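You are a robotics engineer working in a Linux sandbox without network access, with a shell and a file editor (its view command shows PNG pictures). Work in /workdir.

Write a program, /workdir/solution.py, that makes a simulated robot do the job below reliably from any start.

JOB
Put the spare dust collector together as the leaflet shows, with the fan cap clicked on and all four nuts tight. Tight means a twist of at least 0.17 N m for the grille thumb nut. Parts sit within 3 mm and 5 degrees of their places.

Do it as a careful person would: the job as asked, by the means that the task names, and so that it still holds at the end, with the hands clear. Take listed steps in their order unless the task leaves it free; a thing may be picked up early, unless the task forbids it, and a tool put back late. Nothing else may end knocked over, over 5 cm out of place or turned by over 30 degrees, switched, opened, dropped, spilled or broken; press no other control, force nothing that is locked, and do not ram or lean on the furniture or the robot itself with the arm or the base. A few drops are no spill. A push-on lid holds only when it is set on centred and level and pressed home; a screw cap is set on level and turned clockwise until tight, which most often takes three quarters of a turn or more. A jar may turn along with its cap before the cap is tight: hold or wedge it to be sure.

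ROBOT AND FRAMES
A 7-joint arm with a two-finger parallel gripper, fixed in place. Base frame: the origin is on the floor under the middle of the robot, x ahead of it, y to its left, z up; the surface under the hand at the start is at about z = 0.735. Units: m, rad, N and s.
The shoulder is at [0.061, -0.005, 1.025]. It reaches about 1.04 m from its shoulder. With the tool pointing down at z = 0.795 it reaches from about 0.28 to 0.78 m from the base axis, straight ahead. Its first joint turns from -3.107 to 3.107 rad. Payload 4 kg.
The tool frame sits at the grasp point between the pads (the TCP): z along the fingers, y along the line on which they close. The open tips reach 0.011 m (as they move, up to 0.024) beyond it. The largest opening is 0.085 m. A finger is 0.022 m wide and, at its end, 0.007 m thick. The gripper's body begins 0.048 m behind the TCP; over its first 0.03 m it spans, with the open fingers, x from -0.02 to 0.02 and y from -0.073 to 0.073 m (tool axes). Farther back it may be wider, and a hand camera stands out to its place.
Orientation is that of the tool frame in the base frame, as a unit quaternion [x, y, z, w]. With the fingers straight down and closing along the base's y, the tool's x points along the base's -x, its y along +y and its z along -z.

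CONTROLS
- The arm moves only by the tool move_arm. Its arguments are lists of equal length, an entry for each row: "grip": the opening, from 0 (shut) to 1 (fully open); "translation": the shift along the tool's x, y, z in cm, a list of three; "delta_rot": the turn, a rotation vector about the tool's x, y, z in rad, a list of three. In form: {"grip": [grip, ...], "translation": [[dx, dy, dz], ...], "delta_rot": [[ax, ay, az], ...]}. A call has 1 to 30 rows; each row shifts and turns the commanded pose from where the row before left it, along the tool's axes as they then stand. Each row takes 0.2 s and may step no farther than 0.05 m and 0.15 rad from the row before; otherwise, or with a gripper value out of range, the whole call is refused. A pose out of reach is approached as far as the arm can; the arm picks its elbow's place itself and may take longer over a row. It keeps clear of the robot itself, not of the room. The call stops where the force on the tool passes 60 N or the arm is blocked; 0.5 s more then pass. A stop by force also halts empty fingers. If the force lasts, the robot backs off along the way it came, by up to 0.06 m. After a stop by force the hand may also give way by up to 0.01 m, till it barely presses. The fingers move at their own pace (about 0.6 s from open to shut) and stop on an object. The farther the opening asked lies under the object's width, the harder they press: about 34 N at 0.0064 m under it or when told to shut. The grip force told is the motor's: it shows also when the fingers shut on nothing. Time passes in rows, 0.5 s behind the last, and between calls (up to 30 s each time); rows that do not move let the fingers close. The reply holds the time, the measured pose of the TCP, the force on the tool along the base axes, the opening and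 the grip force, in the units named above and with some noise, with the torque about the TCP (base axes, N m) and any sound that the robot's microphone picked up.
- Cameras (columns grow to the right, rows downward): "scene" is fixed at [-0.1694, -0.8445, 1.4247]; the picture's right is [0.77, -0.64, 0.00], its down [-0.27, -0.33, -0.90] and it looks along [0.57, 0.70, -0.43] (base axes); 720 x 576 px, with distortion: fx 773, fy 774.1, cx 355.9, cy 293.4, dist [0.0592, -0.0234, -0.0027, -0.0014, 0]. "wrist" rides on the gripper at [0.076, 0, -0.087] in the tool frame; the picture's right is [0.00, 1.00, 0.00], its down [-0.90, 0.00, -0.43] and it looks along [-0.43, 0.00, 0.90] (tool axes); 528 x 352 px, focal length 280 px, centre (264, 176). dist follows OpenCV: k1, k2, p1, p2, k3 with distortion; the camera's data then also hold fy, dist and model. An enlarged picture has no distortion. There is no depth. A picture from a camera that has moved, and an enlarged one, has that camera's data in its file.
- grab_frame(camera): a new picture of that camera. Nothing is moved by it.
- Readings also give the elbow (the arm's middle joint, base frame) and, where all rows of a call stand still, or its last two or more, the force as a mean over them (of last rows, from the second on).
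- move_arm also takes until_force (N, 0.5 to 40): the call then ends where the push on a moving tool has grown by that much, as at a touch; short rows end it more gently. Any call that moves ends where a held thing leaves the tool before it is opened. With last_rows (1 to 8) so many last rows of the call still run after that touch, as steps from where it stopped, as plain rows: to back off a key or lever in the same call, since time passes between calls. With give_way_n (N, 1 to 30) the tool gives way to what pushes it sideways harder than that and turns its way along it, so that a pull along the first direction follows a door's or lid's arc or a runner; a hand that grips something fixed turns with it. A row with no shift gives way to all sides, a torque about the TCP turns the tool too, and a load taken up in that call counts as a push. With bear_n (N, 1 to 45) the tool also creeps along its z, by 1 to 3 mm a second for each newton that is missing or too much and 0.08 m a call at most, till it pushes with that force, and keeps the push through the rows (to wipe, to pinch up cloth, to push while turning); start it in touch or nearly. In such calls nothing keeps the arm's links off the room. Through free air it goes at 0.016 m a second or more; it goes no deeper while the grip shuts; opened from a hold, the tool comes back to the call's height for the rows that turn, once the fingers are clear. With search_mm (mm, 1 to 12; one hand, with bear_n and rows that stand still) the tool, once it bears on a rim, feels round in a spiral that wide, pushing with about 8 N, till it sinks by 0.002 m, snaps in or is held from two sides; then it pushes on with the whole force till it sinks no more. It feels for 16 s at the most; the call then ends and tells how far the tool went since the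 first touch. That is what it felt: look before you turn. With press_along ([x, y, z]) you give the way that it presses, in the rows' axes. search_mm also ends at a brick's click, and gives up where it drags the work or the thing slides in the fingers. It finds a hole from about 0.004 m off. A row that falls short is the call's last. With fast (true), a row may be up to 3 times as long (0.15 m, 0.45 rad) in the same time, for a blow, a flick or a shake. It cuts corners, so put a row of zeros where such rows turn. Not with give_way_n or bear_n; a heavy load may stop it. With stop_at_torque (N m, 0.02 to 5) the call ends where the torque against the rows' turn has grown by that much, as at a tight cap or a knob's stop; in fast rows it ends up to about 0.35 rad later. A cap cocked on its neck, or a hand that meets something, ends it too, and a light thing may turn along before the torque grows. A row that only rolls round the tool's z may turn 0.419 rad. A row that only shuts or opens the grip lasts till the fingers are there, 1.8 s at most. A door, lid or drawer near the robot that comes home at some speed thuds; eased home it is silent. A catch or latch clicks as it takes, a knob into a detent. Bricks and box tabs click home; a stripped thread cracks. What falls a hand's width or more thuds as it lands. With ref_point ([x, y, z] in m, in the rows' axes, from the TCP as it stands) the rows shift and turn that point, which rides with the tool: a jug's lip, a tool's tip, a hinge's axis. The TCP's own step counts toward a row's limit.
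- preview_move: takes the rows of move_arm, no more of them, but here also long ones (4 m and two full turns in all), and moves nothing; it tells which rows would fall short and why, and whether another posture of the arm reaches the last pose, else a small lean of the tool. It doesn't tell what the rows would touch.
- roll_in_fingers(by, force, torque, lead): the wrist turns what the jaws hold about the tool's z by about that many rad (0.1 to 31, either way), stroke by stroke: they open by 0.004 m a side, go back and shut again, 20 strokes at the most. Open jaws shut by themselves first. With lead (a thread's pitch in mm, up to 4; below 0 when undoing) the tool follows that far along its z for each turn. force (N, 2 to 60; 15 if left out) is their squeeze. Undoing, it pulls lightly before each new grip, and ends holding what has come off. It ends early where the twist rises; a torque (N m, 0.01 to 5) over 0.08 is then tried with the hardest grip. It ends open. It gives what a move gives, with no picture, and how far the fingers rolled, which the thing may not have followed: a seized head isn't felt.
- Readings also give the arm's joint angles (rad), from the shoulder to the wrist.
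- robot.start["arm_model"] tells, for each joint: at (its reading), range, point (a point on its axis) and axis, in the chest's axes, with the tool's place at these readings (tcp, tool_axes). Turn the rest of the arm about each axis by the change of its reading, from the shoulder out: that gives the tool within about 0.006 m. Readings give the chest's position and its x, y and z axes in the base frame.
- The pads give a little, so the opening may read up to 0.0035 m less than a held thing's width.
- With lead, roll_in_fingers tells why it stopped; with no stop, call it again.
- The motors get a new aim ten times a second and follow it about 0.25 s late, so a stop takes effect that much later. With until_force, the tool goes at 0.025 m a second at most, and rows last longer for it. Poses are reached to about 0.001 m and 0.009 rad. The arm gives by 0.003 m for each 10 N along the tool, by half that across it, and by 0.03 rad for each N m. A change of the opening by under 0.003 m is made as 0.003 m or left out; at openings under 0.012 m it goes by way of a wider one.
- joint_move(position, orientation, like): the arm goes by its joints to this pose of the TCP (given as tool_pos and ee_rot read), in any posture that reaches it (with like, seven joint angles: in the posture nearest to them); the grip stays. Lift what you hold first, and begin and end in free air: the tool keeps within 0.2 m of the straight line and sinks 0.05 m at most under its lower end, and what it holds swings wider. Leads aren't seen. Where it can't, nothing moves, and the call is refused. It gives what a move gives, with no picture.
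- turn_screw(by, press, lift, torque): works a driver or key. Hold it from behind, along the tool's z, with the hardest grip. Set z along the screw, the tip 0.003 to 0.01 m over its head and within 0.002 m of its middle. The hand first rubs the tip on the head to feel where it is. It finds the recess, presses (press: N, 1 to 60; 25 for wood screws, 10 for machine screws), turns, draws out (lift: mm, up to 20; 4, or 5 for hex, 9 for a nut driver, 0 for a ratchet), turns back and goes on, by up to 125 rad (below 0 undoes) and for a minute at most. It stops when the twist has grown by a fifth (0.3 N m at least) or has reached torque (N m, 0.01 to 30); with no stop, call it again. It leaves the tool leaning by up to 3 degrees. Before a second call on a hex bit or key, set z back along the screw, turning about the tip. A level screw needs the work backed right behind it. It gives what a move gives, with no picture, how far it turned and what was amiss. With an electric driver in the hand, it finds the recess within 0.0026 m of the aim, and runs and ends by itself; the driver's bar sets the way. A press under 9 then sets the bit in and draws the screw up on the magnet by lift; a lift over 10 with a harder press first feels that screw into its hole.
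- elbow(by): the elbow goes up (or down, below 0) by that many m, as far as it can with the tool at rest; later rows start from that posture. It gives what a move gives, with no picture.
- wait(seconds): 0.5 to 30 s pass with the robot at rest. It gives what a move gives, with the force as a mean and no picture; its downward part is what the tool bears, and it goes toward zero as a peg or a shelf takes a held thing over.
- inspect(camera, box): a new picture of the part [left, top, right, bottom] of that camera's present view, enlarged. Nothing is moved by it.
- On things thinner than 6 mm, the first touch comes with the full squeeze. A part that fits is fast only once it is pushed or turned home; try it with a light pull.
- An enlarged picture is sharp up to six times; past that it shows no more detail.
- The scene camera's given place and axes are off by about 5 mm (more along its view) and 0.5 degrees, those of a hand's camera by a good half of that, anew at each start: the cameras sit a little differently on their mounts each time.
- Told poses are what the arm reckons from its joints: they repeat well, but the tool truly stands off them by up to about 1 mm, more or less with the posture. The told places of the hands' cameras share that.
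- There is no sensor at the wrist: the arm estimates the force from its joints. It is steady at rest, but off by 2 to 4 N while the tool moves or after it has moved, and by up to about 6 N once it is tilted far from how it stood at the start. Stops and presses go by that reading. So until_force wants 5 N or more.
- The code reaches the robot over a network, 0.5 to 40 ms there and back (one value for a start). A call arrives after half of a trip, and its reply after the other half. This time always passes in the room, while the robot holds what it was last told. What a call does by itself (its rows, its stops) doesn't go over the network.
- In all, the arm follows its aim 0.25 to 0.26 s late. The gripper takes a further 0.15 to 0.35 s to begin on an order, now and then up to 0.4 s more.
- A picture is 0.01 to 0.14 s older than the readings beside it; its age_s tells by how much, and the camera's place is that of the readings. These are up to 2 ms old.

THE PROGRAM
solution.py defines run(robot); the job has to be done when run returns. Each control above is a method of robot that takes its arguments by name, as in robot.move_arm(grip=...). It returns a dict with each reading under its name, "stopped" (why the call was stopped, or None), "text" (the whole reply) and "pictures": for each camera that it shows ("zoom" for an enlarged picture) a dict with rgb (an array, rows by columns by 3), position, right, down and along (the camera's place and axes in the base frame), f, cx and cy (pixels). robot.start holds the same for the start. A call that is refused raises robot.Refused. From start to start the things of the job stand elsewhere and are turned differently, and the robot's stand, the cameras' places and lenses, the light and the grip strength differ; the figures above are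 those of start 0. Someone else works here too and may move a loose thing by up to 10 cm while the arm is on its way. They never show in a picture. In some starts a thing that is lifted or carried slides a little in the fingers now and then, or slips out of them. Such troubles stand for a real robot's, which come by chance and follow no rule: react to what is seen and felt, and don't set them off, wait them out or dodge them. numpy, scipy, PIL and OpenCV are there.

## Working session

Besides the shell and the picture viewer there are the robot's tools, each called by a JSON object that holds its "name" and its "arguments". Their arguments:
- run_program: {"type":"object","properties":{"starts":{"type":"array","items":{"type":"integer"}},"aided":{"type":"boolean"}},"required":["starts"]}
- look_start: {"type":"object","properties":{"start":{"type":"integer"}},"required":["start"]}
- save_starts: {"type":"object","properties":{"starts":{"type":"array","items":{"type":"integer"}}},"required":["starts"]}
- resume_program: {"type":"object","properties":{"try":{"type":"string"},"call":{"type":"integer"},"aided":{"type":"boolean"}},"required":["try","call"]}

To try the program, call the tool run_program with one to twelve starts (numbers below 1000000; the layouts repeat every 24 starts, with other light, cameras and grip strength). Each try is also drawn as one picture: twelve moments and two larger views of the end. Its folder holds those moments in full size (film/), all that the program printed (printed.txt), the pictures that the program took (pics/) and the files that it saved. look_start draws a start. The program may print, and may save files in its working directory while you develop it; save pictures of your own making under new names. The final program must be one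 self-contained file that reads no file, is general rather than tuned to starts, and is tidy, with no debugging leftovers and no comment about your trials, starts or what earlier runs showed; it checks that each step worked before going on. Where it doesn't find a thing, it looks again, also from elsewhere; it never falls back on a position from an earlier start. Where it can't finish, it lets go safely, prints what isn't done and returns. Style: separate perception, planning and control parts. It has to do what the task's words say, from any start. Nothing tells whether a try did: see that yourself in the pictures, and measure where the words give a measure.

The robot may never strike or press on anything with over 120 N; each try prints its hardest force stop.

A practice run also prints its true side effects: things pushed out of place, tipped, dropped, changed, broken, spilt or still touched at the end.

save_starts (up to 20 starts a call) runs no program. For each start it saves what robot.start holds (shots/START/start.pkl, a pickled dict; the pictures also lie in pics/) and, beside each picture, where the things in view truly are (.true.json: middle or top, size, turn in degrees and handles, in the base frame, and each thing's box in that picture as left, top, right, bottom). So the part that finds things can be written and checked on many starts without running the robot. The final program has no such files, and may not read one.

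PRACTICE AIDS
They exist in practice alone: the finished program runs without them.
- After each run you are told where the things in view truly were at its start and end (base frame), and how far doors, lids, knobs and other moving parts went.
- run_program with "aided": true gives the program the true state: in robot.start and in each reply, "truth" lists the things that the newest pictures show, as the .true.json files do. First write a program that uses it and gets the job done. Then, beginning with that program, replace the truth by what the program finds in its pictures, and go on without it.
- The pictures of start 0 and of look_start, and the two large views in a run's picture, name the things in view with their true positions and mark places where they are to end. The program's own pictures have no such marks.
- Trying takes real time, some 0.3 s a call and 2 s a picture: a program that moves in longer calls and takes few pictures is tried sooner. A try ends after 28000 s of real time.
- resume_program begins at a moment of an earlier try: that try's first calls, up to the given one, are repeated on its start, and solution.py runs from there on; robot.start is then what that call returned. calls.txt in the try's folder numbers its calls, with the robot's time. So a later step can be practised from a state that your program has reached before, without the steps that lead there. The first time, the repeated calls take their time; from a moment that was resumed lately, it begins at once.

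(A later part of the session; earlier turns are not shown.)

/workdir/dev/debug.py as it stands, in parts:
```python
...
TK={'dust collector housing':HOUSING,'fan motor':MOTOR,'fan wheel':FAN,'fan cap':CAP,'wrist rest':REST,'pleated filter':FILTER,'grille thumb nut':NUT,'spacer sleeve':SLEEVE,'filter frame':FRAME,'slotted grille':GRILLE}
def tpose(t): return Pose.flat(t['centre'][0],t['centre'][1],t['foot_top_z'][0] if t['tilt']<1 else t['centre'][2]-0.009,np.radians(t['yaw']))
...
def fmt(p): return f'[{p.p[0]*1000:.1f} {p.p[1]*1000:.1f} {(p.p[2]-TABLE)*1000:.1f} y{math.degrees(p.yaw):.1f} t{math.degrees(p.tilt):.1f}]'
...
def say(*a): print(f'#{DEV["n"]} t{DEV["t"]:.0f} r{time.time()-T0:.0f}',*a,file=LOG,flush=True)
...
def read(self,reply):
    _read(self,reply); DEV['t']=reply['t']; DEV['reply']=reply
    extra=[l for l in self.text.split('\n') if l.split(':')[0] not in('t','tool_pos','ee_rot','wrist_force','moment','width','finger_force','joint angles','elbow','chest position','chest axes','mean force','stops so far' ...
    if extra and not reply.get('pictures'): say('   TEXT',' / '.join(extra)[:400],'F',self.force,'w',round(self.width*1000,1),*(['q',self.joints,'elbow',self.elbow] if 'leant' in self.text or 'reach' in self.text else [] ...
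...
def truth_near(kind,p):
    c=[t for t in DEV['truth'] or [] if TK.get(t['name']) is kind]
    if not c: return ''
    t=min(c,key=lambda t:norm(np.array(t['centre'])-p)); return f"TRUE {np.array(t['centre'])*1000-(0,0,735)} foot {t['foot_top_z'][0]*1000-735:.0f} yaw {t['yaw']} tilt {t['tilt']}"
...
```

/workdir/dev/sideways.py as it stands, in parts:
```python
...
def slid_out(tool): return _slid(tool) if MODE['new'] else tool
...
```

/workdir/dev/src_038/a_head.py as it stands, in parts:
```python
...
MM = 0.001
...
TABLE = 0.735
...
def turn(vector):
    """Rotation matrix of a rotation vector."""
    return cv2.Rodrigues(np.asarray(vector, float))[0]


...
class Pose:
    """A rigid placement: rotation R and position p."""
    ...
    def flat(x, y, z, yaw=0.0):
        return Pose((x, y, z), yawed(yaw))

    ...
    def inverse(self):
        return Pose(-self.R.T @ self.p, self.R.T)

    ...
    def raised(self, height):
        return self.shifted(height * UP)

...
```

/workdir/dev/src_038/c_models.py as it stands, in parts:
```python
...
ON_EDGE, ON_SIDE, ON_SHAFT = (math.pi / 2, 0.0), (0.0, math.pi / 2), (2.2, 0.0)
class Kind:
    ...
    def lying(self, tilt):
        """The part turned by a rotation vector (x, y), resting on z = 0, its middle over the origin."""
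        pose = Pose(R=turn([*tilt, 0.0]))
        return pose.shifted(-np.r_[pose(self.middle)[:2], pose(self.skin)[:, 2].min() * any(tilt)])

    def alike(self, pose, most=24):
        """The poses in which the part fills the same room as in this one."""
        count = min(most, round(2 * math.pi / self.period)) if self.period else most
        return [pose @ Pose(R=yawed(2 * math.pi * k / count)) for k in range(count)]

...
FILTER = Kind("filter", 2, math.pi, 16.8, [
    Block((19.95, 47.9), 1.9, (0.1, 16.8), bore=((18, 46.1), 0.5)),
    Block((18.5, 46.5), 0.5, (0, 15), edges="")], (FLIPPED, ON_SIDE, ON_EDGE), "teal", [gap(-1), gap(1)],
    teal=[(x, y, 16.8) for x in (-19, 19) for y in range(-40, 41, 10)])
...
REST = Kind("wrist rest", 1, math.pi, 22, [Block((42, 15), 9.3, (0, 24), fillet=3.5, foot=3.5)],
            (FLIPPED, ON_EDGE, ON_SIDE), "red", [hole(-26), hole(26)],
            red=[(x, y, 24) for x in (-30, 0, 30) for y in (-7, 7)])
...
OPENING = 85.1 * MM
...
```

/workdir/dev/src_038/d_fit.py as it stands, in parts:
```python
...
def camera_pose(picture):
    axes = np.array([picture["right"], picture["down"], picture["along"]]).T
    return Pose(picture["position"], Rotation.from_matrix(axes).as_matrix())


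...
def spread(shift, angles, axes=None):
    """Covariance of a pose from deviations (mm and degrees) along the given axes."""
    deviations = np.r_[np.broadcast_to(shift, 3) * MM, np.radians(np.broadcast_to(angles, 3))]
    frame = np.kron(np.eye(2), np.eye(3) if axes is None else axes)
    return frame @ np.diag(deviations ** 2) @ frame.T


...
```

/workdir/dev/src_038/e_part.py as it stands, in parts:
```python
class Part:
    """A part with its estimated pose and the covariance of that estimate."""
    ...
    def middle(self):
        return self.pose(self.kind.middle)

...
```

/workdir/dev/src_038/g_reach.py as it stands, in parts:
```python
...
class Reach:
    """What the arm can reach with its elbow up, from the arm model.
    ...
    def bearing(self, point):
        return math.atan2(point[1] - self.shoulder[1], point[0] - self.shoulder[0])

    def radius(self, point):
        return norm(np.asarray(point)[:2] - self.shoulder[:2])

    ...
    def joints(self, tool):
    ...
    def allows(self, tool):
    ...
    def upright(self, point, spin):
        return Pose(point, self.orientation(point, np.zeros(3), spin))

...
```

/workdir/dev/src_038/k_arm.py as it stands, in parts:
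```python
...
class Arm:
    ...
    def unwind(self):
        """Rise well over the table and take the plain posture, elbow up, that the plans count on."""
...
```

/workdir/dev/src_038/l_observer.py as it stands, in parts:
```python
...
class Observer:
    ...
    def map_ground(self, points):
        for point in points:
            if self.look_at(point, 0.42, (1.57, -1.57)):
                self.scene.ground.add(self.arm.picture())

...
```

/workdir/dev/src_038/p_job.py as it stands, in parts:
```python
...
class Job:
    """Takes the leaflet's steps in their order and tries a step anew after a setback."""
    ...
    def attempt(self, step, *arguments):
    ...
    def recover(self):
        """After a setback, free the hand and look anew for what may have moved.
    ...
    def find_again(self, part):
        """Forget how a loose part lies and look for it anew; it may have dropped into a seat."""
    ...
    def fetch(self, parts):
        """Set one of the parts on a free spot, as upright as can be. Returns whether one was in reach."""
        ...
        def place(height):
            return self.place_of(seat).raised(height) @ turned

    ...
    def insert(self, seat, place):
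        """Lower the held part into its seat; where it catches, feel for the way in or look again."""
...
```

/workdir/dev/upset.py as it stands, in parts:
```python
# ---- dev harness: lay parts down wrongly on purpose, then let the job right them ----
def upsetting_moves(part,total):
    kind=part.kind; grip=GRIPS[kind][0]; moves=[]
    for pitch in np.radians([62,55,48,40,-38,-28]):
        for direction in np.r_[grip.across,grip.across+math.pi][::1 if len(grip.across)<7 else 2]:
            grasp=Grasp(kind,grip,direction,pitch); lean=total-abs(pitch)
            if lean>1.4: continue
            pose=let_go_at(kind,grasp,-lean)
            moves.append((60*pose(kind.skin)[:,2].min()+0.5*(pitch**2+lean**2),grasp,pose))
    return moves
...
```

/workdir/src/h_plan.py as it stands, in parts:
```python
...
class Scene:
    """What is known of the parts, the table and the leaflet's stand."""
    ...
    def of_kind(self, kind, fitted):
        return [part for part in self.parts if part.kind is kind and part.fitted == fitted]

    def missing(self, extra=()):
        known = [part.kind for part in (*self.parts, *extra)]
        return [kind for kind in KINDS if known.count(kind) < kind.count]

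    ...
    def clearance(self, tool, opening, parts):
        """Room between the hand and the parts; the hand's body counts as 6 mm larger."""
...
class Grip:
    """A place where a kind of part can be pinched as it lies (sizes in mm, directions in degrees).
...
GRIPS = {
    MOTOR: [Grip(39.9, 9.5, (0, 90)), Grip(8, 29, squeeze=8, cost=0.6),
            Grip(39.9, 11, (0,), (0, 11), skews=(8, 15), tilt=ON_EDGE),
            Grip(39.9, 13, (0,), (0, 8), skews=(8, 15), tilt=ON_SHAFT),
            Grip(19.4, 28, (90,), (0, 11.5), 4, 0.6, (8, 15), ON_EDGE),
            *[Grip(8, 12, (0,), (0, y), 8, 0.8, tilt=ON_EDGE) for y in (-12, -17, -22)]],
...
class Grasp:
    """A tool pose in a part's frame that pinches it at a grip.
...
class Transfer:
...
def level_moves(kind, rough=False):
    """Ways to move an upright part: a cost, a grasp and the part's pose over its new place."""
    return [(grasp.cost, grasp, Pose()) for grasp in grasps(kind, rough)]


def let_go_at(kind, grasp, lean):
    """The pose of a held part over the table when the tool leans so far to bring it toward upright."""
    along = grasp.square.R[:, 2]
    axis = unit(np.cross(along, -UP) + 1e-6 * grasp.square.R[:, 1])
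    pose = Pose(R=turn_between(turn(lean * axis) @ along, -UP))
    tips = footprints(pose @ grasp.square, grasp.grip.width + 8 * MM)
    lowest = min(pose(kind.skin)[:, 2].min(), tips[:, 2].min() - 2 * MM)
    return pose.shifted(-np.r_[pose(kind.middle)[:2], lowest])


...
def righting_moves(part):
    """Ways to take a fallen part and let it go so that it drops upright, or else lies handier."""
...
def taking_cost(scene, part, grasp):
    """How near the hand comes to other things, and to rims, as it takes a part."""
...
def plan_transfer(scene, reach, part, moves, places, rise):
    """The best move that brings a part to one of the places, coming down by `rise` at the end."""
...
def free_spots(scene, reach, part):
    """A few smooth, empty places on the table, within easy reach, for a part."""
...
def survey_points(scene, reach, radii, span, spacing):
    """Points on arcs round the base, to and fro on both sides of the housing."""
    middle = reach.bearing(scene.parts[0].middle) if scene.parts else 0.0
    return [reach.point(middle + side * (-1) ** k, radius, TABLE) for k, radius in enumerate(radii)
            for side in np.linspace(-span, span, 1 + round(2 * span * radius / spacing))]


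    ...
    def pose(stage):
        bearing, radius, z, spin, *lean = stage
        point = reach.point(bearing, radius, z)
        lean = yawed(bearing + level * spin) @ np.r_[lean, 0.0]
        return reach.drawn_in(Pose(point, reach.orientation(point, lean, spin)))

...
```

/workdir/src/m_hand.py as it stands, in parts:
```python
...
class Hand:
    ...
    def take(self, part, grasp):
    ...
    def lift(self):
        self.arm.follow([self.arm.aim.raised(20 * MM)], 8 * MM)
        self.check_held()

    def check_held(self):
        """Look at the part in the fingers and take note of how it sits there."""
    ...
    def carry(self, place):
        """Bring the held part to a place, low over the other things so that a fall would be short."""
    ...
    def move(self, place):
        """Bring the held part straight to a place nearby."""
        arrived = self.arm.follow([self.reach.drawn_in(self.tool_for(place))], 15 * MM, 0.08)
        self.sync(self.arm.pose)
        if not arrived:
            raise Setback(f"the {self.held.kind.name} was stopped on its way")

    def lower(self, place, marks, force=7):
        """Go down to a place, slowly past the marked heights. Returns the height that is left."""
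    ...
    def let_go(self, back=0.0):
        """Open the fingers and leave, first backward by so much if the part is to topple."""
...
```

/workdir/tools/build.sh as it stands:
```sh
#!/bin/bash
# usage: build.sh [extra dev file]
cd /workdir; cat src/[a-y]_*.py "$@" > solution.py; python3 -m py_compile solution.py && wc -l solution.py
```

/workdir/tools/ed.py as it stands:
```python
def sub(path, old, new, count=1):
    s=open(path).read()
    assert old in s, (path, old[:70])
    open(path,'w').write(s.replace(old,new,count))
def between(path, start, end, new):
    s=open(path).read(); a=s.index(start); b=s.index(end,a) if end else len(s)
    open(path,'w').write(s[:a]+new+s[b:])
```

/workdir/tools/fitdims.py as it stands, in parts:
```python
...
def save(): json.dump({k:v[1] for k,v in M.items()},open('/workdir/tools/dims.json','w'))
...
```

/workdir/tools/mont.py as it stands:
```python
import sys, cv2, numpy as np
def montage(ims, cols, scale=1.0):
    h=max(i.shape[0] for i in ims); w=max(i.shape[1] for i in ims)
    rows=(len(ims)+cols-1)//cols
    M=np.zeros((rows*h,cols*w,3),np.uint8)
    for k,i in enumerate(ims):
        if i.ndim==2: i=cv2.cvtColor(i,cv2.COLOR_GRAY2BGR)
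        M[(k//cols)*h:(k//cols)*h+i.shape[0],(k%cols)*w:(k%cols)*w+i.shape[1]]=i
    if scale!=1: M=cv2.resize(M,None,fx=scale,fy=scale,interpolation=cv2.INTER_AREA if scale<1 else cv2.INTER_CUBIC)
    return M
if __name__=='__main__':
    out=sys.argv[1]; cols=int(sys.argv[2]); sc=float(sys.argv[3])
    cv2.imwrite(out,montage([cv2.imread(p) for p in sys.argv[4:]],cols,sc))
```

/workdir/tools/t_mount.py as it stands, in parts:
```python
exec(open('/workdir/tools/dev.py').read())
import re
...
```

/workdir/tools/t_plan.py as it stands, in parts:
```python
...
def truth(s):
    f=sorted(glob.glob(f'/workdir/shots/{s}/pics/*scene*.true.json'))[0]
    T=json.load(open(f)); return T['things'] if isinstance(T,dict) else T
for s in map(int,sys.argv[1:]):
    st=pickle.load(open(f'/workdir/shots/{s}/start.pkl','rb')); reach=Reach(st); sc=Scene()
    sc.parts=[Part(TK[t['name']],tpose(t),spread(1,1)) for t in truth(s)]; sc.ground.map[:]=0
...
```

```bash
cd /workdir && awk -F'[# ]' '$2>=177 && $2<=204' runs/039_start349/log.txt | sed 's/  */ /g' | cut -c1-220; cat > dev/watch.py <<'EOF'

def run(robot):
    try:
        st=pickle.load(open('/workdir/shots/13/start.pkl','rb')) if 0 else None
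        from PIL import Image
        r=robot.start; pose=Pose(r['tool_pos'],Rotation.from_quat(r['ee_rot']).as_matrix()); w=r['width']
        sc=robot.grab_frame(camera='scene')['pictures']['scene']
        c=camera_pose(sc); l=c.inverse()(pose((0,0,0.02))); u=sc['cx']+sc['f']*l[0]/l[2]; v=sc['cy']+sc['f']*l[1]/l[2]
        def snap(tag):
            a=robot.inspect(camera='scene',box=[int(u-60),int(v-48),int(u+60),int(v+48)])
            b=robot.inspect(camera='wrist',box=[90,100,438,332])
            Image.fromarray(a['pictures']['zoom']['rgb']).save(f'w_{tag}_s.png'); Image.fromarray(b['pictures']['zoom']['rgb']).save(f'w_{tag}_w.png')
            print(tag,[(t['centre'],t['tilt'],t['yaw'],t['foot_top_z']) for t in b['truth'] if t['name']=='wrist rest'])
        def go(opening,shift):
            q=robot.move_arm(grip=[opening/OPENING],translation=[(pose.R.T@shift*100).tolist()],delta_rot=[[0,0,0]]); print(q['tool_pos'],q['width'],q['wrist_force'])
        print(pose.p,pose.R,w); snap('0')
        go(w+6*MM,np.zeros(3)); snap('1')
        d=slid_out(pose).p-pose.p
        for k in range(3): go(w+6*MM,d/3); snap(str(2+k))
        go(w+6*MM,-0.02*pose.R[:,2]); snap('5')
    except Exception as e: print(repr(e))
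EOF
tools/build.sh dev/watch.py
```

```text
#179 t328 r439 match v179 wrist rest: sup 1.00 share 1.00 d [0.64 0.42 0.62] [-0.74 -0.85 0.06] surprise 3.5 [367.3 365.2 15.9 y-152.6 t89.9]
#180 t329 r440 take wrist rest from tilt 89 pitch -28 skew 0 at [0. 0.] cost 1.47 w 24.0 ff 17.9 in-hand offset [-0.57 0.95 -0. ] [-0. -0. -0.27] q [ 0.78 1.06 -0.02 1.14 -0.14 1.41 -0.25]
#182 t330 r442 match v182 wrist rest: sup 0.92 share 0.70 d [0.58 0.25 0.42] [-0.41 -0.4 0.14] surprise 1.9 [368.0 364.6 36.2 y-152.5 t89.5]
#184 t334 r447 match v184 wrist rest: sup 0.95 share 0.70 d [ 0.04 0.08 -0.09] [-0.21 -0.29 -0.1 ] surprise 0.9 [358.8 449.9 49.3 y-150.5 t41.7]
#186 t338 r450 lower left 0.3 F [-2.2 -0.3 6.8] lateral [ 0.6 -0.15]
#189 t343 r453 let_go lean 49
#202 t366 r479 elbow {'by': 0.07131057421643872} swivel 0.70 -> 0.14 [-0.24 0.92 -0.92] [ 0.24 0.67 -0.18] moved 1.5 dt 2.8
#203 t366 r481 examine 0.99 wrist rest mid [350.08 466.76 15.41] y-151 t89 TRUE [350. 467. 15.] foot 0 yaw -151.0 tilt 90
#203 t366 r481 trace True 0 wrist rest near [352.41 454.32 763.78] 
#203 t366 r481 fetch True
#203 t366 r481 RESULT wrist rest new True 89 -> 89 TRUE [350. 467. 15.] foot 0 yaw -151.0 tilt 90
2405 solution.py
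```

{"name": "resume_program", "arguments": {"try": "039_start349", "call": 186, "aided": true}}

```text
start 349: the program ran to its end; ended at 345 s after 18 calls; force stops 0; side effects: none; picture: runs/040_start349/film.png
truly, at the start (base frame, m): dust collector housing middle [0.647, 0.129, 0.784], turned -1.0 degrees; fan motor middle [0.55, 0.358, 0.76], turned -90.0 degrees; fan wheel middle [0.679, 0.379, 0.747], turned -90.0 degrees; spacer sleeve middle [0.638, -0.028, 0.764], turned 68.0 degrees; spacer sleeve middle [0.633, -0.09, 0.764], turned -180.0 degrees; spacer sleeve middle [0.705, 0.251, 0.76], turned -25.0 degrees; spacer sleeve middle [0.628, -0.128, 0.764], turned -68.0 degrees; filter frame middle [0.695, 0.548, 0.75], turned -90.0 degrees; pleated filter middle [0.553, 0.55, 0.747], turned 0.0 degrees; pleated filter middle [0.567, -0.232, 0.747], turned -17.0 degrees; slotted grille middle [0.695, -0.248, 0.756], turned -90.0 degrees; wrist rest middle [0.763, 0.382, 0.751], turned -90.0 degrees; fan cap middle [0.445, 0.521, 0.74], turned -169.0 degrees; grille thumb nut middle [0.589, 0.011, 0.742], turned 12.0 degrees; grille thumb nut middle [0.676, -0.138, 0.746], turned -38.0 degrees; grille thumb nut middle [0.426, -0.025, 0.742], turned -128.0 degrees
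truly, at the end (base frame, m): dust collector housing middle [0.647, 0.129, 0.784], turned -1.0 degrees; fan motor middle [0.55, 0.358, 0.76], turned -90.0 degrees; fan wheel middle [0.679, 0.379, 0.748], turned -90.0 degrees; spacer sleeve middle [0.638, -0.028, 0.764], turned 68.0 degrees; spacer sleeve middle [0.633, -0.09, 0.764], turned -180.0 degrees; spacer sleeve middle [0.705, 0.251, 0.76], turned -25.0 degrees; spacer sleeve middle [0.628, -0.128, 0.764], turned -68.0 degrees; filter frame middle [0.695, 0.548, 0.75], turned -90.0 degrees; pleated filter middle [0.553, 0.55, 0.747], turned 0.0 degrees; pleated filter middle [0.385, -0.189, 0.743], turned 40.0 degrees; slotted grille middle [0.695, -0.248, 0.756], turned -90.0 degrees; wrist rest middle [0.351, 0.468, 0.75], turned -154.0 degrees; fan cap middle [0.445, 0.521, 0.74], turned -169.0 degrees; grille thumb nut middle [0.589, 0.011, 0.742], turned 12.0 degrees; grille thumb nut middle [0.676, -0.138, 0.746], turned -38.0 degrees; grille thumb nut middle [0.426, -0.025, 0.742], turned -128.0 degrees
[0.3634 0.4408 0.7782] [[ 0.52068929  0.55233409 -0.6510067 ]
 [ 0.8536971  -0.34502494  0.3900757 ]
 [-0.00916144 -0.75887077 -0.6511768 ]] 0.024
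0 [([0.352, 0.455, 0.763], 41, -143.0, [0.733, 0.794])]
[0.3623, 0.4407, 0.7756] 0.0305 [-2.1, 0.3, 1.7]
1 [([0.351, 0.468, 0.75], 90, -154.0, [0.735, 0.765])]
[0.3687, 0.4369, 0.7773] 0.0305 [-1.3, 0.3, 2.1]
2 [([0.351, 0.468, 0.75], 90, -154.0, [0.735, 0.765])]
[0.3748, 0.433, 0.7776] 0.0305 [-2.8, 1.1, 2.1]
3 [([0.351, 0.468, 0.75], 90, -154.0, [0.735, 0.765])]
[0.3814, 0.4283, 0.7776] 0.0305 [-3.7, 0.1, 1.8]
4 [([0.351, 0.468, 0.75], 90, -154.0, [0.735, 0.765])]
[0.3936, 0.4211, 0.7911] 0.0305 [-3.1, 1.5, 0.5]
5 [([0.351, 0.468, 0.75], 90, -154.0, [0.735, 0.765])]
```

```bash
cd /workdir && python3 - <<'EOF'
import sys; sys.path.insert(0,'tools')
from mont import montage
import cv2
ims=[cv2.resize(cv2.imread(f'runs/040_start349/w_{k}_{c}.png'),(528,380)) for c in 'sw' for k in '015']
cv2.imwrite('view/watch.png',montage(ims,3,0.8))
EOF
```

```text
(no output)
```

View /workdir/view/watch.png

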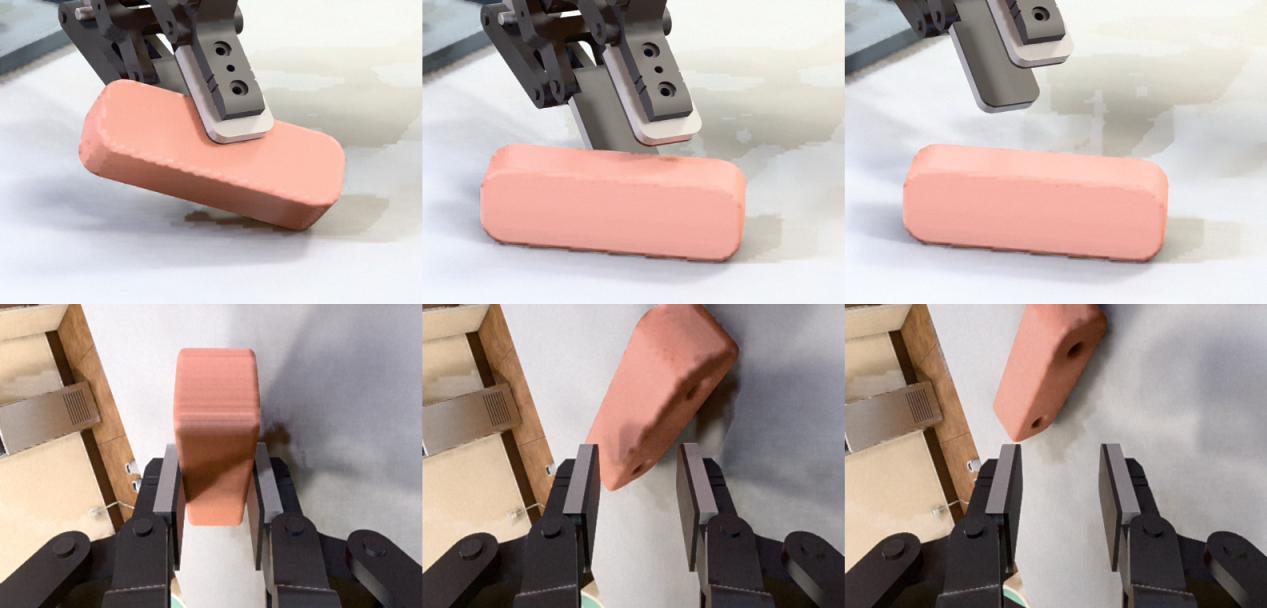

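```bash
cd /workdir && cat > /tmp/e.py <<'EOF'
exec(open('tools/ed.py').read())
sub('src/h_plan.py','''    """The pose of a held part over the table when the tool leans so far to bring it toward upright."""
    along = grasp.square.R[:, 2]
''','''    """The pose of a held part over the table when the tool leans so far to bring it toward upright.

    A part that is held by its top and underside keeps the edge level on which it is to stand.
    """
    along = grasp.square.R[:, 2] if abs(grasp.square.R[2, 1]) < 0.9 else -kind.lying(grasp.grip.tilt).R[2]
''')
EOF
python3 /tmp/e.py && cat > dev/sideways.py <<'EOF'

# ---- dev harness: lay the rest and a filter on their narrow sides, then let the job right them ----
_slid=slid_out; MODE={'new':True}
def slid_out(tool): return _slid(tool) if MODE['new'] else tool
STAGES={REST:[(GRIPS[REST][0],ON_SIDE),(Grip(24,45,(0,),tilt=ON_SIDE),ON_EDGE)],
        FILTER:[(Grip(39.9,3,(0,)),ON_EDGE),(Grip(16.7,60,(90,),tilt=ON_EDGE),ON_SIDE)]}
def stage_moves(kind,stage):
    grip,tilt=STAGES[kind][stage]; moves=[]
    grips=[grip]
    if stage==0: grips=[Grip(grip.width/MM,grip.floor/MM,np.degrees(grip.across),(s,0) if kind is REST else (0,s)) for s in (-15,15)]
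    else: grips=[Grip(grip.width/MM,grip.floor/MM+s,np.degrees(grip.across),tilt=grip.tilt,cost=s/50) for s in (0,8,16)]
    for grip in grips:
      for direction in np.r_[grip.across,grip.across+math.pi]:
        for pitch in np.radians([40,48,30,-38,-28]):
            grasp=Grasp(kind,grip,direction,pitch)
            for like in kind.alike(kind.lying(tilt)):
                if (like@grasp.square).R[2,2]<-0.3: moves.append((grip.cost+abs(abs(pitch)-0.75),grasp,like))
    return moves
def stage_plan(scene,reach,part,stage,rng):
    tilt=part.pose; part.pose=part.pose@Pose(R=turn([0.5,0,0]))if not part.fallen else tilt
    spots=free_spots(scene,reach,part); part.pose=tilt
    for k in rng.permutation(12):
        T=plan_transfer(scene,reach,part,stage_moves(part.kind,stage),[Pose.flat(*spot,k*math.pi/6) for spot in spots],60*MM)
        if T and stage==0:
            part.pose=T.place; N=stage_plan(scene,reach,part,1,rng); part.pose=tilt
            if not N: continue
        if T: return T
def upset(job,part,rng):
    h=job.hand
    if job.reach.radius(part.middle)>0.6: job.fetch([part])
    for stage in (0,1):
        T=stage_plan(job.scene,job.reach,part,stage,rng)
        if not T and not stage:
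            job.observer.map_ground(survey_points(job.scene,job.reach,(0.42,0.6),1.0,0.22)); job.fetch([part]); T=stage_plan(job.scene,job.reach,part,stage,rng)
        if not T: say('UPSET impossible',part.kind.name,stage); return bool(stage)
        job.part=part
        h.take(part,T.grasp); h.lift(); h.carry(T.place.raised(30*MM))
        with contextlib.suppress(Setback): h.check_held()
        h.move(T.place.raised(15*MM)); h.lower(T.place,[0.0]); h.let_go(2*part.kind.radius)
        say('UPSET',part.kind.name,stage,fmt(T.place)); job.part=None
    return True
def harness(job):
    rng=np.random.default_rng(int(abs(job.arm.joints.sum())*1e6))
    job.arm.unwind(); job.attempt(job.find_housing); job.attempt(job.find_parts)
    for kind,new in ((REST,False),(FILTER,False),(REST,True),(FILTER,True)):
        parts=sorted(job.scene.of_kind(kind,False),key=lambda p:(not p.fallen,job.reach.radius(p.middle)))
        if not parts: continue
        part=parts[0]
        try:
            if not part.fallen and upset(job,part,rng):
                job.find_again(part); part=job.scene.parts[-1]
            if kind in job.scene.missing(): say('LOST',kind.name); continue
            for k in range(3):
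                if not part.fallen: break
                MODE['new']=new or k>0; before=math.degrees(part.pose.tilt); h0=(part.middle[2]-TABLE)*1000
                try: ok=job.fetch([part])
                except Setback as e:
                    job.recover(); ok='setback'
                if not ok or kind in job.scene.missing(): say('RESULT none',kind.name); break
                part=job.scene.parts[-1]
                say('RESULT',kind.name,'new' if MODE['new'] else 'old',ok,'h%.0f %.0f -> %.0f'%(h0,before,math.degrees(part.pose.tilt)),truth_near(kind,part.middle))
        except Setback as e:
            say('HARNESS setback',kind.name,e)
            with contextlib.suppress(Setback): job.recover()
def guarded(job):
    try: harness(job)
    except Exception:
        import traceback; say('CRASH',traceback.format_exc())
    for seat in job.seats: seat.done=True
Job.do=guarded
EOF
tools/build.sh dev/debug.py dev/sideways.py; cat > /tmp/t.py <<'EOF'
exec(open('/workdir/tools/dev.py').read())
src=open('/workdir/dev/sideways.py').read(); exec(src[:src.index('def upset')])
def truth(s):
    f=sorted(glob.glob(f'/workdir/shots/{s}/pics/*scene*.true.json'))[0]
    T=json.load(open(f)); return T['things'] if isinstance(T,dict) else T
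rng=np.random.default_rng(0)
for s in (13,8):
  st=pickle.load(open(f'/workdir/shots/{s}/start.pkl','rb')); reach=Reach(st); sc=Scene()
  sc.parts=[Part(TK[t['name']],tpose(t),spread(1,1)) for t in truth(s)]; sc.ground.map[:]=0
  sc.ground.known=[np.array(st['tool_pos']),*(p.middle for p in sc.parts)]
  for kind in (REST,FILTER):
    part=min(sc.of_kind(kind,False),key=lambda p:reach.radius(p.middle)); home=part.pose
    spots=free_spots(sc,reach,part); part.pose=Pose.flat(*spots[0],0.3)
    for stage in (0,1,2):
        t0=time.time()
        T=stage_plan(sc,reach,part,stage,rng) if stage<2 else plan_transfer(sc,reach,part,righting_moves(part),[Pose.flat(*spot,k*math.pi/6) for spot in free_spots(sc,reach,part) for k in range(12)],0.06)
        print(kind.name,stage,T and np.array([np.degrees(T.place.tilt),(T.place(kind.skin)[:,2].min()-TABLE)*1000,np.degrees(T.grasp.pitch),*T.place.R[2]]),round(time.time()-t0,1))
        if not T: break
        part.pose=T.place
    part.pose=home
EOF
export OMP_NUM_THREADS=1 OPENBLAS_NUM_THREADS=1; timeout 500 python3 /tmp/t.py
```

```text
2557 solution.py
wrist rest 0 None 1.4
filter 0 None 1.7
wrist rest 0 None 2.1
filter 0 [90. -0. 48.  0.  1.  0.] 1.2
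filter 1 [90.  0. 48. -1.  0.  0.] 0.2
filter 2 [41.3  -0.    0.   -0.66 -0.    0.75] 0.6
```

```bash
cd /workdir && cat > /tmp/t2.py <<'EOF'
exec(open('/tmp/t.py').read().split('for s in (13,8)')[0])
s=8
st=pickle.load(open(f'/workdir/shots/{s}/start.pkl','rb')); reach=Reach(st); sc=Scene()
sc.parts=[Part(TK[t['name']],tpose(t),spread(1,1)) for t in truth(s)]; sc.ground.map[:]=0
sc.ground.known=[np.array(st['tool_pos']),*(p.middle for p in sc.parts)]
for kind in (REST,FILTER):
  part=min(sc.of_kind(kind,False),key=lambda p:reach.radius(p.middle)); home=part.pose
  spots=free_spots(sc,reach,part); part.pose=Pose.flat(*spots[0],reach.bearing(spots[0])+(0 if kind is REST else math.pi/2))
  for c,g,a in stage_moves(kind,0):
    t=part.pose@g.tool
    print(kind.name,round(math.degrees(g.pitch)),g.grip.at,reach.allows(t),round(sc.clearance(t,g.opening,[part])*1000,1),round(taking_cost(sc,part,g),2),sum(reach.allows(Pose.flat(*spots[0],k*math.pi/6)@a@g.square) for k in range(12)),round(sc.clearance(Pose.flat(*spots[0],0)@a@g.square,0.036,[])*1000,1))
  part.pose=home
EOF
export OMP_NUM_THREADS=1 OPENBLAS_NUM_THREADS=1; timeout 500 python3 /tmp/t2.py | awk 'NR<=10 || (NR>20 && NR<=30)'
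```

```text
wrist rest 40 [-0.01  0.  ] False 6.5 0.0 6 -6.7
wrist rest 48 [-0.01  0.  ] False 6.5 0.0 8 13.4
wrist rest 30 [-0.01  0.  ] False 6.5 0.0 4 -30.2
wrist rest -38 [-0.01  0.  ] False 6.5 0.0 2 68.7
wrist rest -28 [-0.01  0.  ] False 6.5 0.0 2 53.5
wrist rest 40 [-0.01  0.  ] False 6.5 0.0 6 23.3
wrist rest 48 [-0.01  0.  ] False 6.5 0.0 8 43.4
wrist rest 30 [-0.01  0.  ] False 6.5 0.0 4 -0.2
wrist rest -38 [-0.01  0.  ] True 6.5 0.0 2 38.7
wrist rest -28 [-0.01  0.  ] True 6.5 0.0 1 23.5
filter 40 [ 0.   -0.01] False 6.5 0.0 6 28.6
filter 48 [ 0.   -0.01] False 6.5 0.0 7 48.6
filter 30 [ 0.   -0.01] False 6.5 0.0 4 5.2
filter -38 [ 0.   -0.01] False 6.5 0.0 2 44.0
filter -28 [ 0.   -0.01] False 6.5 0.0 2 28.9
filter 40 [ 0.   -0.01] False 6.5 0.0 6 -1.4
filter 48 [ 0.   -0.01] False 6.5 0.0 8 18.6
filter 30 [ 0.   -0.01] False 6.5 0.0 4 -24.8
filter -38 [ 0.   -0.01] True 6.5 0.0 5 74.0
filter -28 [ 0.   -0.01] True 6.5 0.0 2 58.9
```

```bash
cd /workdir && python3 - <<'EOF'
exec(open('tools/ed.py').read())
between('dev/sideways.py','def upset(job,part,rng):','def harness(job):','''def first_plan(scene,reach,part,rng):
    home=part.pose
    for spot in free_spots(scene,reach,part)[:2]:
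        for k in rng.permutation(6):
            place=Pose.flat(*spot,k*math.pi/6); part.pose=place; N=stage_plan(scene,reach,part,0,rng); part.pose=home
            T=N and plan_transfer(scene,reach,part,level_moves(part.kind,rough=True),part.kind.alike(place),60*MM)
            if T: return T
def upset(job,part,rng):
    h=job.hand
    if not free_spots(job.scene,job.reach,part): job.observer.map_ground(survey_points(job.scene,job.reach,(0.42,0.6),1.0,0.22))
    for stage in (-1,0,1):
        if stage<0 and stage_plan(job.scene,job.reach,part,0,rng): continue
        T=stage_plan(job.scene,job.reach,part,stage,rng) if stage>=0 else first_plan(job.scene,job.reach,part,rng)
        if not T: say('UPSET impossible',part.kind.name,stage); return stage>0
        job.part=part
        h.take(part,T.grasp); h.lift(); h.carry(T.place.raised(30*MM))
        with contextlib.suppress(Setback): h.check_held()
        h.move(T.place.raised(15*MM)); h.lower(T.place,[0.0]); h.let_go(2*part.kind.radius*(stage>=0))
        say('UPSET',part.kind.name,stage,fmt(T.place)); job.part=None
    return True
''')
EOF
grep -c "def harness" dev/sideways.py; tools/build.sh dev/debug.py dev/sideways.py; cat > /tmp/t2.py <<'EOF'
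exec(open('/tmp/t.py').read().split('for s in (13,8)')[0])
for s in (8,13,14,10):
  st=pickle.load(open(f'/workdir/shots/{s}/start.pkl','rb')); reach=Reach(st); sc=Scene()
  sc.parts=[Part(TK[t['name']],tpose(t),spread(1,1)) for t in truth(s)]; sc.ground.map[:]=0
  sc.ground.known=[np.array(st['tool_pos']),*(p.middle for p in sc.parts)]
  for kind in (REST,FILTER):
    part=min(sc.of_kind(kind,False),key=lambda p:reach.radius(p.middle)); t0=time.time(); T=first_plan(sc,reach,part,rng); print(s,kind.name,bool(T),time.time()-t0)
EOF
export OMP_NUM_THREADS=1 OPENBLAS_NUM_THREADS=1; timeout 500 python3 /tmp/t2.py
```

```text
1
2563 solution.py
8 wrist rest True 5.199061632156372
8 filter True 0.7537524700164795
13 wrist rest True 1.3565194606781006
13 filter True 11.805965662002563
14 wrist rest True 4.16346549987793
14 filter True 0.5469965934753418
10 wrist rest True 2.895970582962036
10 filter True 1.7841854095458984
```

{"name": "run_program", "arguments": {"starts": [349,344,346,350,351,352], "aided": true}}

```text
start 349: the program ran to its end; ended at 570 s after 318 calls; force stops 0; side effects: none; picture: runs/041_start349/film.png
truly, at the start (base frame, m): dust collector housing middle [0.647, 0.129, 0.784], turned -1.0 degrees; fan motor middle [0.55, 0.358, 0.76], turned -90.0 degrees; fan wheel middle [0.679, 0.379, 0.747], turned -90.0 degrees; spacer sleeve middle [0.638, -0.028, 0.764], turned 68.0 degrees; spacer sleeve middle [0.633, -0.09, 0.764], turned -180.0 degrees; spacer sleeve middle [0.705, 0.251, 0.76], turned -25.0 degrees; spacer sleeve middle [0.628, -0.128, 0.764], turned -68.0 degrees; filter frame middle [0.695, 0.548, 0.75], turned -90.0 degrees; pleated filter middle [0.553, 0.55, 0.747], turned 0.0 degrees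; pleated filter middle [0.567, -0.232, 0.747], turned -17.0 degrees; slotted grille middle [0.695, -0.248, 0.756], turned -90.0 degrees; wrist rest middle [0.763, 0.382, 0.751], turned -90.0 degrees; fan cap middle [0.445, 0.521, 0.74], turned -169.0 degrees; grille thumb nut middle [0.589, 0.011, 0.742], turned 12.0 degrees; grille thumb nut middle [0.676, -0.138, 0.746], turned -38.0 degrees; grille thumb nut middle [0.426, -0.025, 0.742], turned -128.0 degrees
truly, at the end (base frame, m): dust collector housing middle [0.647, 0.129, 0.784], turned -1.0 degrees; fan motor middle [0.55, 0.358, 0.76], turned -90.0 degrees; fan wheel middle [0.679, 0.379, 0.747], turned -90.0 degrees; spacer sleeve middle [0.638, -0.028, 0.764], turned 68.0 degrees; spacer sleeve middle [0.633, -0.09, 0.764], turned -180.0 degrees; spacer sleeve middle [0.705, 0.251, 0.76], turned -25.0 degrees; spacer sleeve middle [0.628, -0.128, 0.764], turned -68.0 degrees; filter frame middle [0.695, 0.548, 0.75], turned -90.0 degrees; pleated filter middle [0.553, 0.55, 0.747], turned 0.0 degrees; pleated filter middle [0.345, 0.41, 0.743], turned 150.0 degrees; slotted grille middle [0.695, -0.248, 0.756], turned -90.0 degrees; wrist rest middle [0.367, 0.222, 0.747], turned 31.0 degrees; fan cap middle [0.445, 0.521, 0.74], turned -169.0 degrees; grille thumb nut middle [0.589, 0.011, 0.742], turned 12.0 degrees; grille thumb nut middle [0.676, -0.138, 0.746], turned -38.0 degrees; grille thumb nut middle [0.426, -0.025, 0.742], turned -128.0 degrees
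The dust collector is assembled.

start 344: the program ran to its end; ended at 347 s after 166 calls; force stops 0; side effects: none; picture: runs/041_start344/film.png
truly, at the start (base frame, m): dust collector housing middle [0.55, -0.068, 0.784], turned 13.0 degrees; fan motor middle [0.518, 0.155, 0.76], turned 1.0 degrees; fan wheel middle [0.679, 0.179, 0.747], turned -90.0 degrees; spacer sleeve middle [0.785, -0.058, 0.76], turned -118.0 degrees; spacer sleeve middle [0.769, -0.325, 0.764], turned 155.0 degrees; spacer sleeve middle [0.729, -0.123, 0.76], turned -168.0 degrees; spacer sleeve middle [0.67, -0.334, 0.764], turned -1.0 degrees; filter frame middle [0.695, 0.348, 0.75], turned -90.0 degrees; pleated filter middle [0.561, 0.264, 0.747], turned -166.0 degrees; pleated filter middle [0.548, -0.487, 0.747], turned 67.0 degrees; slotted grille middle [0.765, -0.479, 0.756], turned 95.0 degrees; wrist rest middle [0.763, 0.182, 0.751], turned -90.0 degrees; fan cap middle [0.407, 0.151, 0.74], turned 24.0 degrees; grille thumb nut middle [0.593, -0.248, 0.746], turned -90.0 degrees; grille thumb nut middle [0.631, -0.306, 0.746], turned 24.0 degrees; grille thumb nut middle [0.547, -0.381, 0.746], turned -100.0 degrees
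truly, at the end (base frame, m): dust collector housing middle [0.55, -0.068, 0.784], turned 13.0 degrees; fan motor middle [0.518, 0.155, 0.76], turned 1.0 degrees; fan wheel middle [0.679, 0.179, 0.747], turned -90.0 degrees; spacer sleeve middle [0.785, -0.058, 0.76], turned -118.0 degrees; spacer sleeve middle [0.769, -0.325, 0.764], turned 155.0 degrees; spacer sleeve middle [0.729, -0.123, 0.76], turned -168.0 degrees; spacer sleeve middle [0.67, -0.334, 0.764], turned -1.0 degrees; filter frame middle [0.695, 0.348, 0.75], turned -90.0 degrees; pleated filter middle [0.561, 0.264, 0.747], turned -166.0 degrees; pleated filter middle [0.548, -0.487, 0.747], turned 67.0 degrees; slotted grille middle [0.765, -0.479, 0.756], turned 95.0 degrees; wrist rest middle [0.421, 0.28, 0.747], turned 32.0 degrees; fan cap middle [0.407, 0.151, 0.74], turned 24.0 degrees; grille thumb nut middle [0.593, -0.248, 0.746], turned -90.0 degrees; grille thumb nut middle [0.631, -0.306, 0.746], turned 24.0 degrees; grille thumb nut middle [0.547, -0.381, 0.746], turned -100.0 degrees
The dust collector is assembled.

start 346: the program ran to its end; ended at 557 s after 350 calls; force stops 0; side effects: none; picture: runs/041_start346/film.png
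truly, at the start (base frame, m): dust collector housing middle [0.588, 0.104, 0.784], turned -42.0 degrees; fan motor middle [0.583, 0.424, 0.76], turned -92.0 degrees; fan wheel middle [0.717, 0.332, 0.748], turned -92.0 degrees; spacer sleeve middle [0.766, 0.069, 0.76], turned 163.0 degrees; spacer sleeve middle [0.738, -0.133, 0.764], turned 63.0 degrees; spacer sleeve middle [0.738, -0.001, 0.76], turned -39.0 degrees; spacer sleeve middle [0.666, -0.134, 0.764], turned -80.0 degrees; filter frame middle [0.738, 0.5, 0.75], turned -92.0 degrees; pleated filter middle [0.586, 0.546, 0.747], turned 147.0 degrees; pleated filter middle [0.603, -0.315, 0.747], turned 0.0 degrees; slotted grille middle [0.752, -0.254, 0.756], turned -97.0 degrees; wrist rest middle [0.8, 0.332, 0.751], turned -92.0 degrees; fan cap middle [0.516, 0.331, 0.74], turned 161.0 degrees; grille thumb nut middle [0.643, -0.098, 0.746], turned -90.0 degrees; grille thumb nut middle [0.629, -0.195, 0.746], turned -19.0 degrees; grille thumb nut middle [0.594, -0.074, 0.746], turned -22.0 degrees
truly, at the end (base frame, m): dust collector housing middle [0.588, 0.104, 0.784], turned -42.0 degrees; fan motor middle [0.583, 0.424, 0.76], turned -92.0 degrees; fan wheel middle [0.717, 0.332, 0.748], turned -92.0 degrees; spacer sleeve middle [0.766, 0.069, 0.76], turned 163.0 degrees; spacer sleeve middle [0.738, -0.133, 0.764], turned 63.0 degrees; spacer sleeve middle [0.738, -0.001, 0.76], turned -39.0 degrees; spacer sleeve middle [0.666, -0.134, 0.764], turned -80.0 degrees; filter frame middle [0.738, 0.5, 0.75], turned -92.0 degrees; pleated filter middle [0.587, 0.546, 0.747], turned 147.0 degrees; pleated filter middle [0.358, 0.451, 0.743], turned 150.0 degrees; slotted grille middle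 [0.752, -0.254, 0.756], turned -97.0 degrees; wrist rest middle [0.428, -0.309, 0.747], turned 120.0 degrees; fan cap middle [0.516, 0.331, 0.74], turned 161.0 degrees; grille thumb nut middle [0.643, -0.098, 0.746], turned -90.0 degrees; grille thumb nut middle [0.629, -0.195, 0.746], turned -19.0 degrees; grille thumb nut middle [0.594, -0.074, 0.746], turned -22.0 degrees
The dust collector is assembled.

start 350: the program ran to its end; ended at 556 s after 312 calls; force stops 0; side effects: none; picture: runs/041_start350/film.png
truly, at the start (base frame, m): dust collector housing middle [0.596, 0.111, 0.784], turned -174.0 degrees; fan motor middle [0.556, 0.378, 0.76], turned 156.0 degrees; fan wheel middle [0.679, 0.329, 0.747], turned -90.0 degrees; spacer sleeve middle [0.73, 0.111, 0.76], turned 142.0 degrees; spacer sleeve middle [0.768, -0.151, 0.764], turned -176.0 degrees; spacer sleeve middle [0.757, -0.012, 0.76], turned -162.0 degrees; spacer sleeve middle [0.662, -0.189, 0.764], turned -118.0 degrees; filter frame middle [0.695, 0.498, 0.75], turned -90.0 degrees; pleated filter middle [0.553, 0.5, 0.747], turned 0.0 degrees; pleated filter middle [0.56, -0.239, 0.747], turned 8.0 degrees; slotted grille middle [0.725, -0.316, 0.756], turned -8.0 degrees; wrist rest middle [0.763, 0.332, 0.751], turned -90.0 degrees; fan cap middle [0.398, 0.381, 0.74], turned 131.0 degrees; grille thumb nut middle [0.626, -0.159, 0.746], turned -95.0 degrees; grille thumb nut middle [0.705, -0.132, 0.746], turned -105.0 degrees; grille thumb nut middle [0.498, -0.323, 0.746], turned -133.0 degrees
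truly, at the end (base frame, m): dust collector housing middle [0.596, 0.111, 0.784], turned -174.0 degrees; fan motor middle [0.556, 0.378, 0.76], turned 156.0 degrees; fan wheel middle [0.679, 0.329, 0.748], turned -90.0 degrees; spacer sleeve middle [0.73, 0.111, 0.76], turned 142.0 degrees; spacer sleeve middle [0.768, -0.151, 0.764], turned -176.0 degrees; spacer sleeve middle [0.757, -0.012, 0.76], turned -162.0 degrees; spacer sleeve middle [0.662, -0.189, 0.764], turned -118.0 degrees; filter frame middle [0.695, 0.498, 0.75], turned -90.0 degrees; pleated filter middle [0.553, 0.5, 0.747], turned 0.0 degrees; pleated filter middle [0.394, -0.183, 0.743], turned -30.0 degrees; slotted grille middle [0.725, -0.316, 0.756], turned -8.0 degrees; wrist rest middle [0.292, 0.419, 0.747], turned 60.0 degrees; fan cap middle [0.398, 0.381, 0.74], turned 131.0 degrees; grille thumb nut middle [0.626, -0.159, 0.746], turned -95.0 degrees; grille thumb nut middle [0.705, -0.132, 0.746], turned -105.0 degrees; grille thumb nut middle [0.498, -0.323, 0.746], turned -133.0 degrees
The dust collector is assembled.

start 351: the program ran to its end; ended at 337 s after 194 calls; force stops 0; side effects: none; picture: runs/041_start351/film.png
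truly, at the start (base frame, m): dust collector housing middle [0.538, 0.157, 0.784], turned 132.0 degrees; fan motor middle [0.55, 0.526, 0.76], turned -94.0 degrees; fan wheel middle [0.655, 0.396, 0.748], turned -172.0 degrees; spacer sleeve middle [0.734, 0.178, 0.76], turned 70.0 degrees; spacer sleeve middle [0.631, -0.142, 0.764], turned -99.0 degrees; spacer sleeve middle [0.681, 0.262, 0.76], turned 88.0 degrees; spacer sleeve middle [0.694, -0.088, 0.764], turned -153.0 degrees; filter frame middle [0.695, 0.548, 0.75], turned -90.0 degrees; pleated filter middle [0.386, 0.335, 0.743], turned 140.0 degrees; pleated filter middle [0.545, -0.307, 0.747], turned 125.0 degrees; slotted grille middle [0.695, -0.248, 0.756], turned -90.0 degrees; wrist rest middle [0.763, 0.382, 0.751], turned -90.0 degrees; fan cap middle [0.543, 0.45, 0.744], turned 70.0 degrees; grille thumb nut middle [0.576, -0.127, 0.746], turned -95.0 degrees; grille thumb nut middle [0.766, -0.124, 0.746], turned -30.0 degrees; grille thumb nut middle [0.421, -0.014, 0.742], turned 45.0 degrees
truly, at the end (base frame, m): dust collector housing middle [0.538, 0.157, 0.784], turned 132.0 degrees; fan motor middle [0.55, 0.526, 0.76], turned -94.0 degrees; fan wheel middle [0.655, 0.396, 0.748], turned -172.0 degrees; spacer sleeve middle [0.734, 0.178, 0.76], turned 70.0 degrees; spacer sleeve middle [0.631, -0.142, 0.764], turned -99.0 degrees; spacer sleeve middle [0.681, 0.262, 0.76], turned 88.0 degrees; spacer sleeve middle [0.694, -0.088, 0.764], turned -153.0 degrees; filter frame middle [0.695, 0.548, 0.75], turned -90.0 degrees; pleated filter middle [0.334, 0.533, 0.743], turned 150.0 degrees; pleated filter middle [0.545, -0.307, 0.747], turned 125.0 degrees; slotted grille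 middle [0.695, -0.248, 0.756], turned -90.0 degrees; wrist rest middle [0.744, 0.358, 0.751], turned -91.0 degrees; fan cap middle [0.543, 0.45, 0.744], turned 70.0 degrees; grille thumb nut middle [0.576, -0.127, 0.746], turned -95.0 degrees; grille thumb nut middle [0.766, -0.124, 0.746], turned -30.0 degrees; grille thumb nut middle [0.421, -0.014, 0.742], turned 45.0 degrees
The dust collector is assembled.

start 352: the program ran to its end; ended at 131 s after 55 calls; force stops 0; side effects: none; picture: runs/041_start352/film.png
truly, at the start (base frame, m): dust collector housing middle [0.551, 0.261, 0.784], turned -38.0 degrees; fan motor middle [0.361, 0.442, 0.757], turned 112.0 degrees; fan wheel middle [0.679, 0.479, 0.747], turned -90.0 degrees; spacer sleeve middle [0.749, 0.219, 0.76], turned 6.0 degrees; spacer sleeve middle [0.586, 0.055, 0.764], turned -13.0 degrees; spacer sleeve middle [0.663, 0.036, 0.764], turned 39.0 degrees; spacer sleeve middle [0.691, -0.024, 0.764], turned -12.0 degrees; filter frame middle [0.626, 0.636, 0.75], turned 0.0 degrees; pleated filter middle [0.354, 0.604, 0.743], turned -155.0 degrees; pleated filter middle [0.542, -0.103, 0.747], turned 1.0 degrees; slotted grille middle [0.695, -0.148, 0.756], turned -90.0 degrees; wrist rest middle [0.763, 0.482, 0.751], turned -90.0 degrees; fan cap middle [0.509, 0.438, 0.744], turned 100.0 degrees; grille thumb nut middle [0.764, 0.008, 0.746], turned 20.0 degrees; grille thumb nut middle [0.587, 0.01, 0.746], turned 61.0 degrees; grille thumb nut middle [0.46, 0.073, 0.742], turned -24.0 degrees
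truly, at the end (base frame, m): dust collector housing middle [0.551, 0.261, 0.784], turned -38.0 degrees; fan motor middle [0.361, 0.442, 0.757], turned 112.0 degrees; fan wheel middle [0.679, 0.479, 0.747], turned -90.0 degrees; spacer sleeve middle [0.749, 0.219, 0.76], turned 6.0 degrees; spacer sleeve middle [0.586, 0.055, 0.764], turned -13.0 degrees; spacer sleeve middle [0.663, 0.036, 0.764], turned 39.0 degrees; spacer sleeve middle [0.691, -0.024, 0.764], turned -12.0 degrees; filter frame middle [0.626, 0.636, 0.75], turned 0.0 degrees; pleated filter middle [0.354, 0.604, 0.743], turned -155.0 degrees; pleated filter middle [0.542, -0.103, 0.747], turned 1.0 degrees; slotted grille middle [0.695, -0.148, 0.756], turned -90.0 degrees; wrist rest middle [0.763, 0.482, 0.751], turned -90.0 degrees; fan cap middle [0.509, 0.438, 0.744], turned 100.0 degrees; grille thumb nut middle [0.764, 0.008, 0.746], turned 20.0 degrees; grille thumb nut middle [0.587, 0.01, 0.746], turned 61.0 degrees; grille thumb nut middle [0.46, 0.073, 0.742], turned -24.0 degrees
The dust collector is assembled.
```

```bash
cd /workdir && for d in runs/041_*; do echo $d; grep -hE "RESULT|UPSET imp|CRASH|HARNESS|LOST|SETBACK" $d/log.txt | sed 's/ r[0-9]* / /; s/  */ /g' | cut -c1-120; done
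```

```text
runs/041_start344
#93 t178 take SETBACK the wrist rest is not between the fingers
#93 t178 fetch SETBACK the wrist rest is not between the fingers
#135 t240 RESULT wrist rest old setback h15 89 -> 0 TRUE [404. 426. 15.] foot 0 yaw -28.0 tilt 90
#135 t240 UPSET impossible filter -1
#164 t316 RESULT wrist rest new True h16 91 -> 1 TRUE [421. 280. 12.] foot 0 yaw 32.0 tilt 0
#164 t316 UPSET impossible filter -1
runs/041_start346
#115 t163 take SETBACK the wrist rest is not where it was
#115 t163 HARNESS setback wrist rest the wrist rest is not where it was
#232 t352 RESULT filter old True h20 90 -> 180 TRUE [352. 456. 8.] foot 0 yaw 151.0 tilt 180
#259 t399 RESULT filter new True h9 180 -> 0 TRUE [332. 465. 8.] foot 0 yaw 59.0 tilt 0
#276 t434 UPSET impossible wrist rest 0
#348 t553 RESULT filter new True h20 90 -> 0 TRUE [358. 451. 8.] foot 0 yaw 150.0 tilt 0
runs/041_start349
#56 t115 HARNESS setback wrist rest the wrist rest has left the fingers
#144 t267 RESULT filter old True h20 90 -> 0 TRUE [353. 454. 8.] foot 0 yaw 149.0 tilt 0
#231 t421 RESULT wrist rest new True h16 91 -> 1 TRUE [367. 222. 12.] foot 0 yaw 31.0 tilt 0
#316 t565 RESULT filter new True h20 90 -> 0 TRUE [345. 410. 8.] foot 0 yaw 150.0 tilt 0
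runs/041_start350
#134 t237 RESULT wrist rest old True h15 91 -> 1 TRUE [289. 421. 12.] foot 0 yaw -120.0 tilt 0
#206 t366 RESULT filter old True h20 89 -> 0 TRUE [ 368. -187. 8.] foot 0 yaw -121.0 tilt 0
#296 t522 RESULT wrist rest new True h16 89 -> 1 TRUE [292. 419. 12.] foot 0 yaw 60.0 tilt 0
#310 t551 UPSET impossible filter 0
runs/041_start351
#49 t97 take SETBACK the wrist rest is not where it was
#49 t97 HARNESS setback wrist rest the wrist rest is not where it was
#107 t196 UPSET impossible filter 0
#107 t196 UPSET impossible wrist rest -1
#192 t332 RESULT filter new True h20 90 -> 0 TRUE [334. 533. 8.] foot 0 yaw 150.0 tilt 0
runs/041_start352
#53 t96 UPSET impossible wrist rest -1
#53 t96 UPSET impossible filter -1
#53 t96 UPSET impossible wrist rest -1
#53 t96 UPSET impossible filter -1
```

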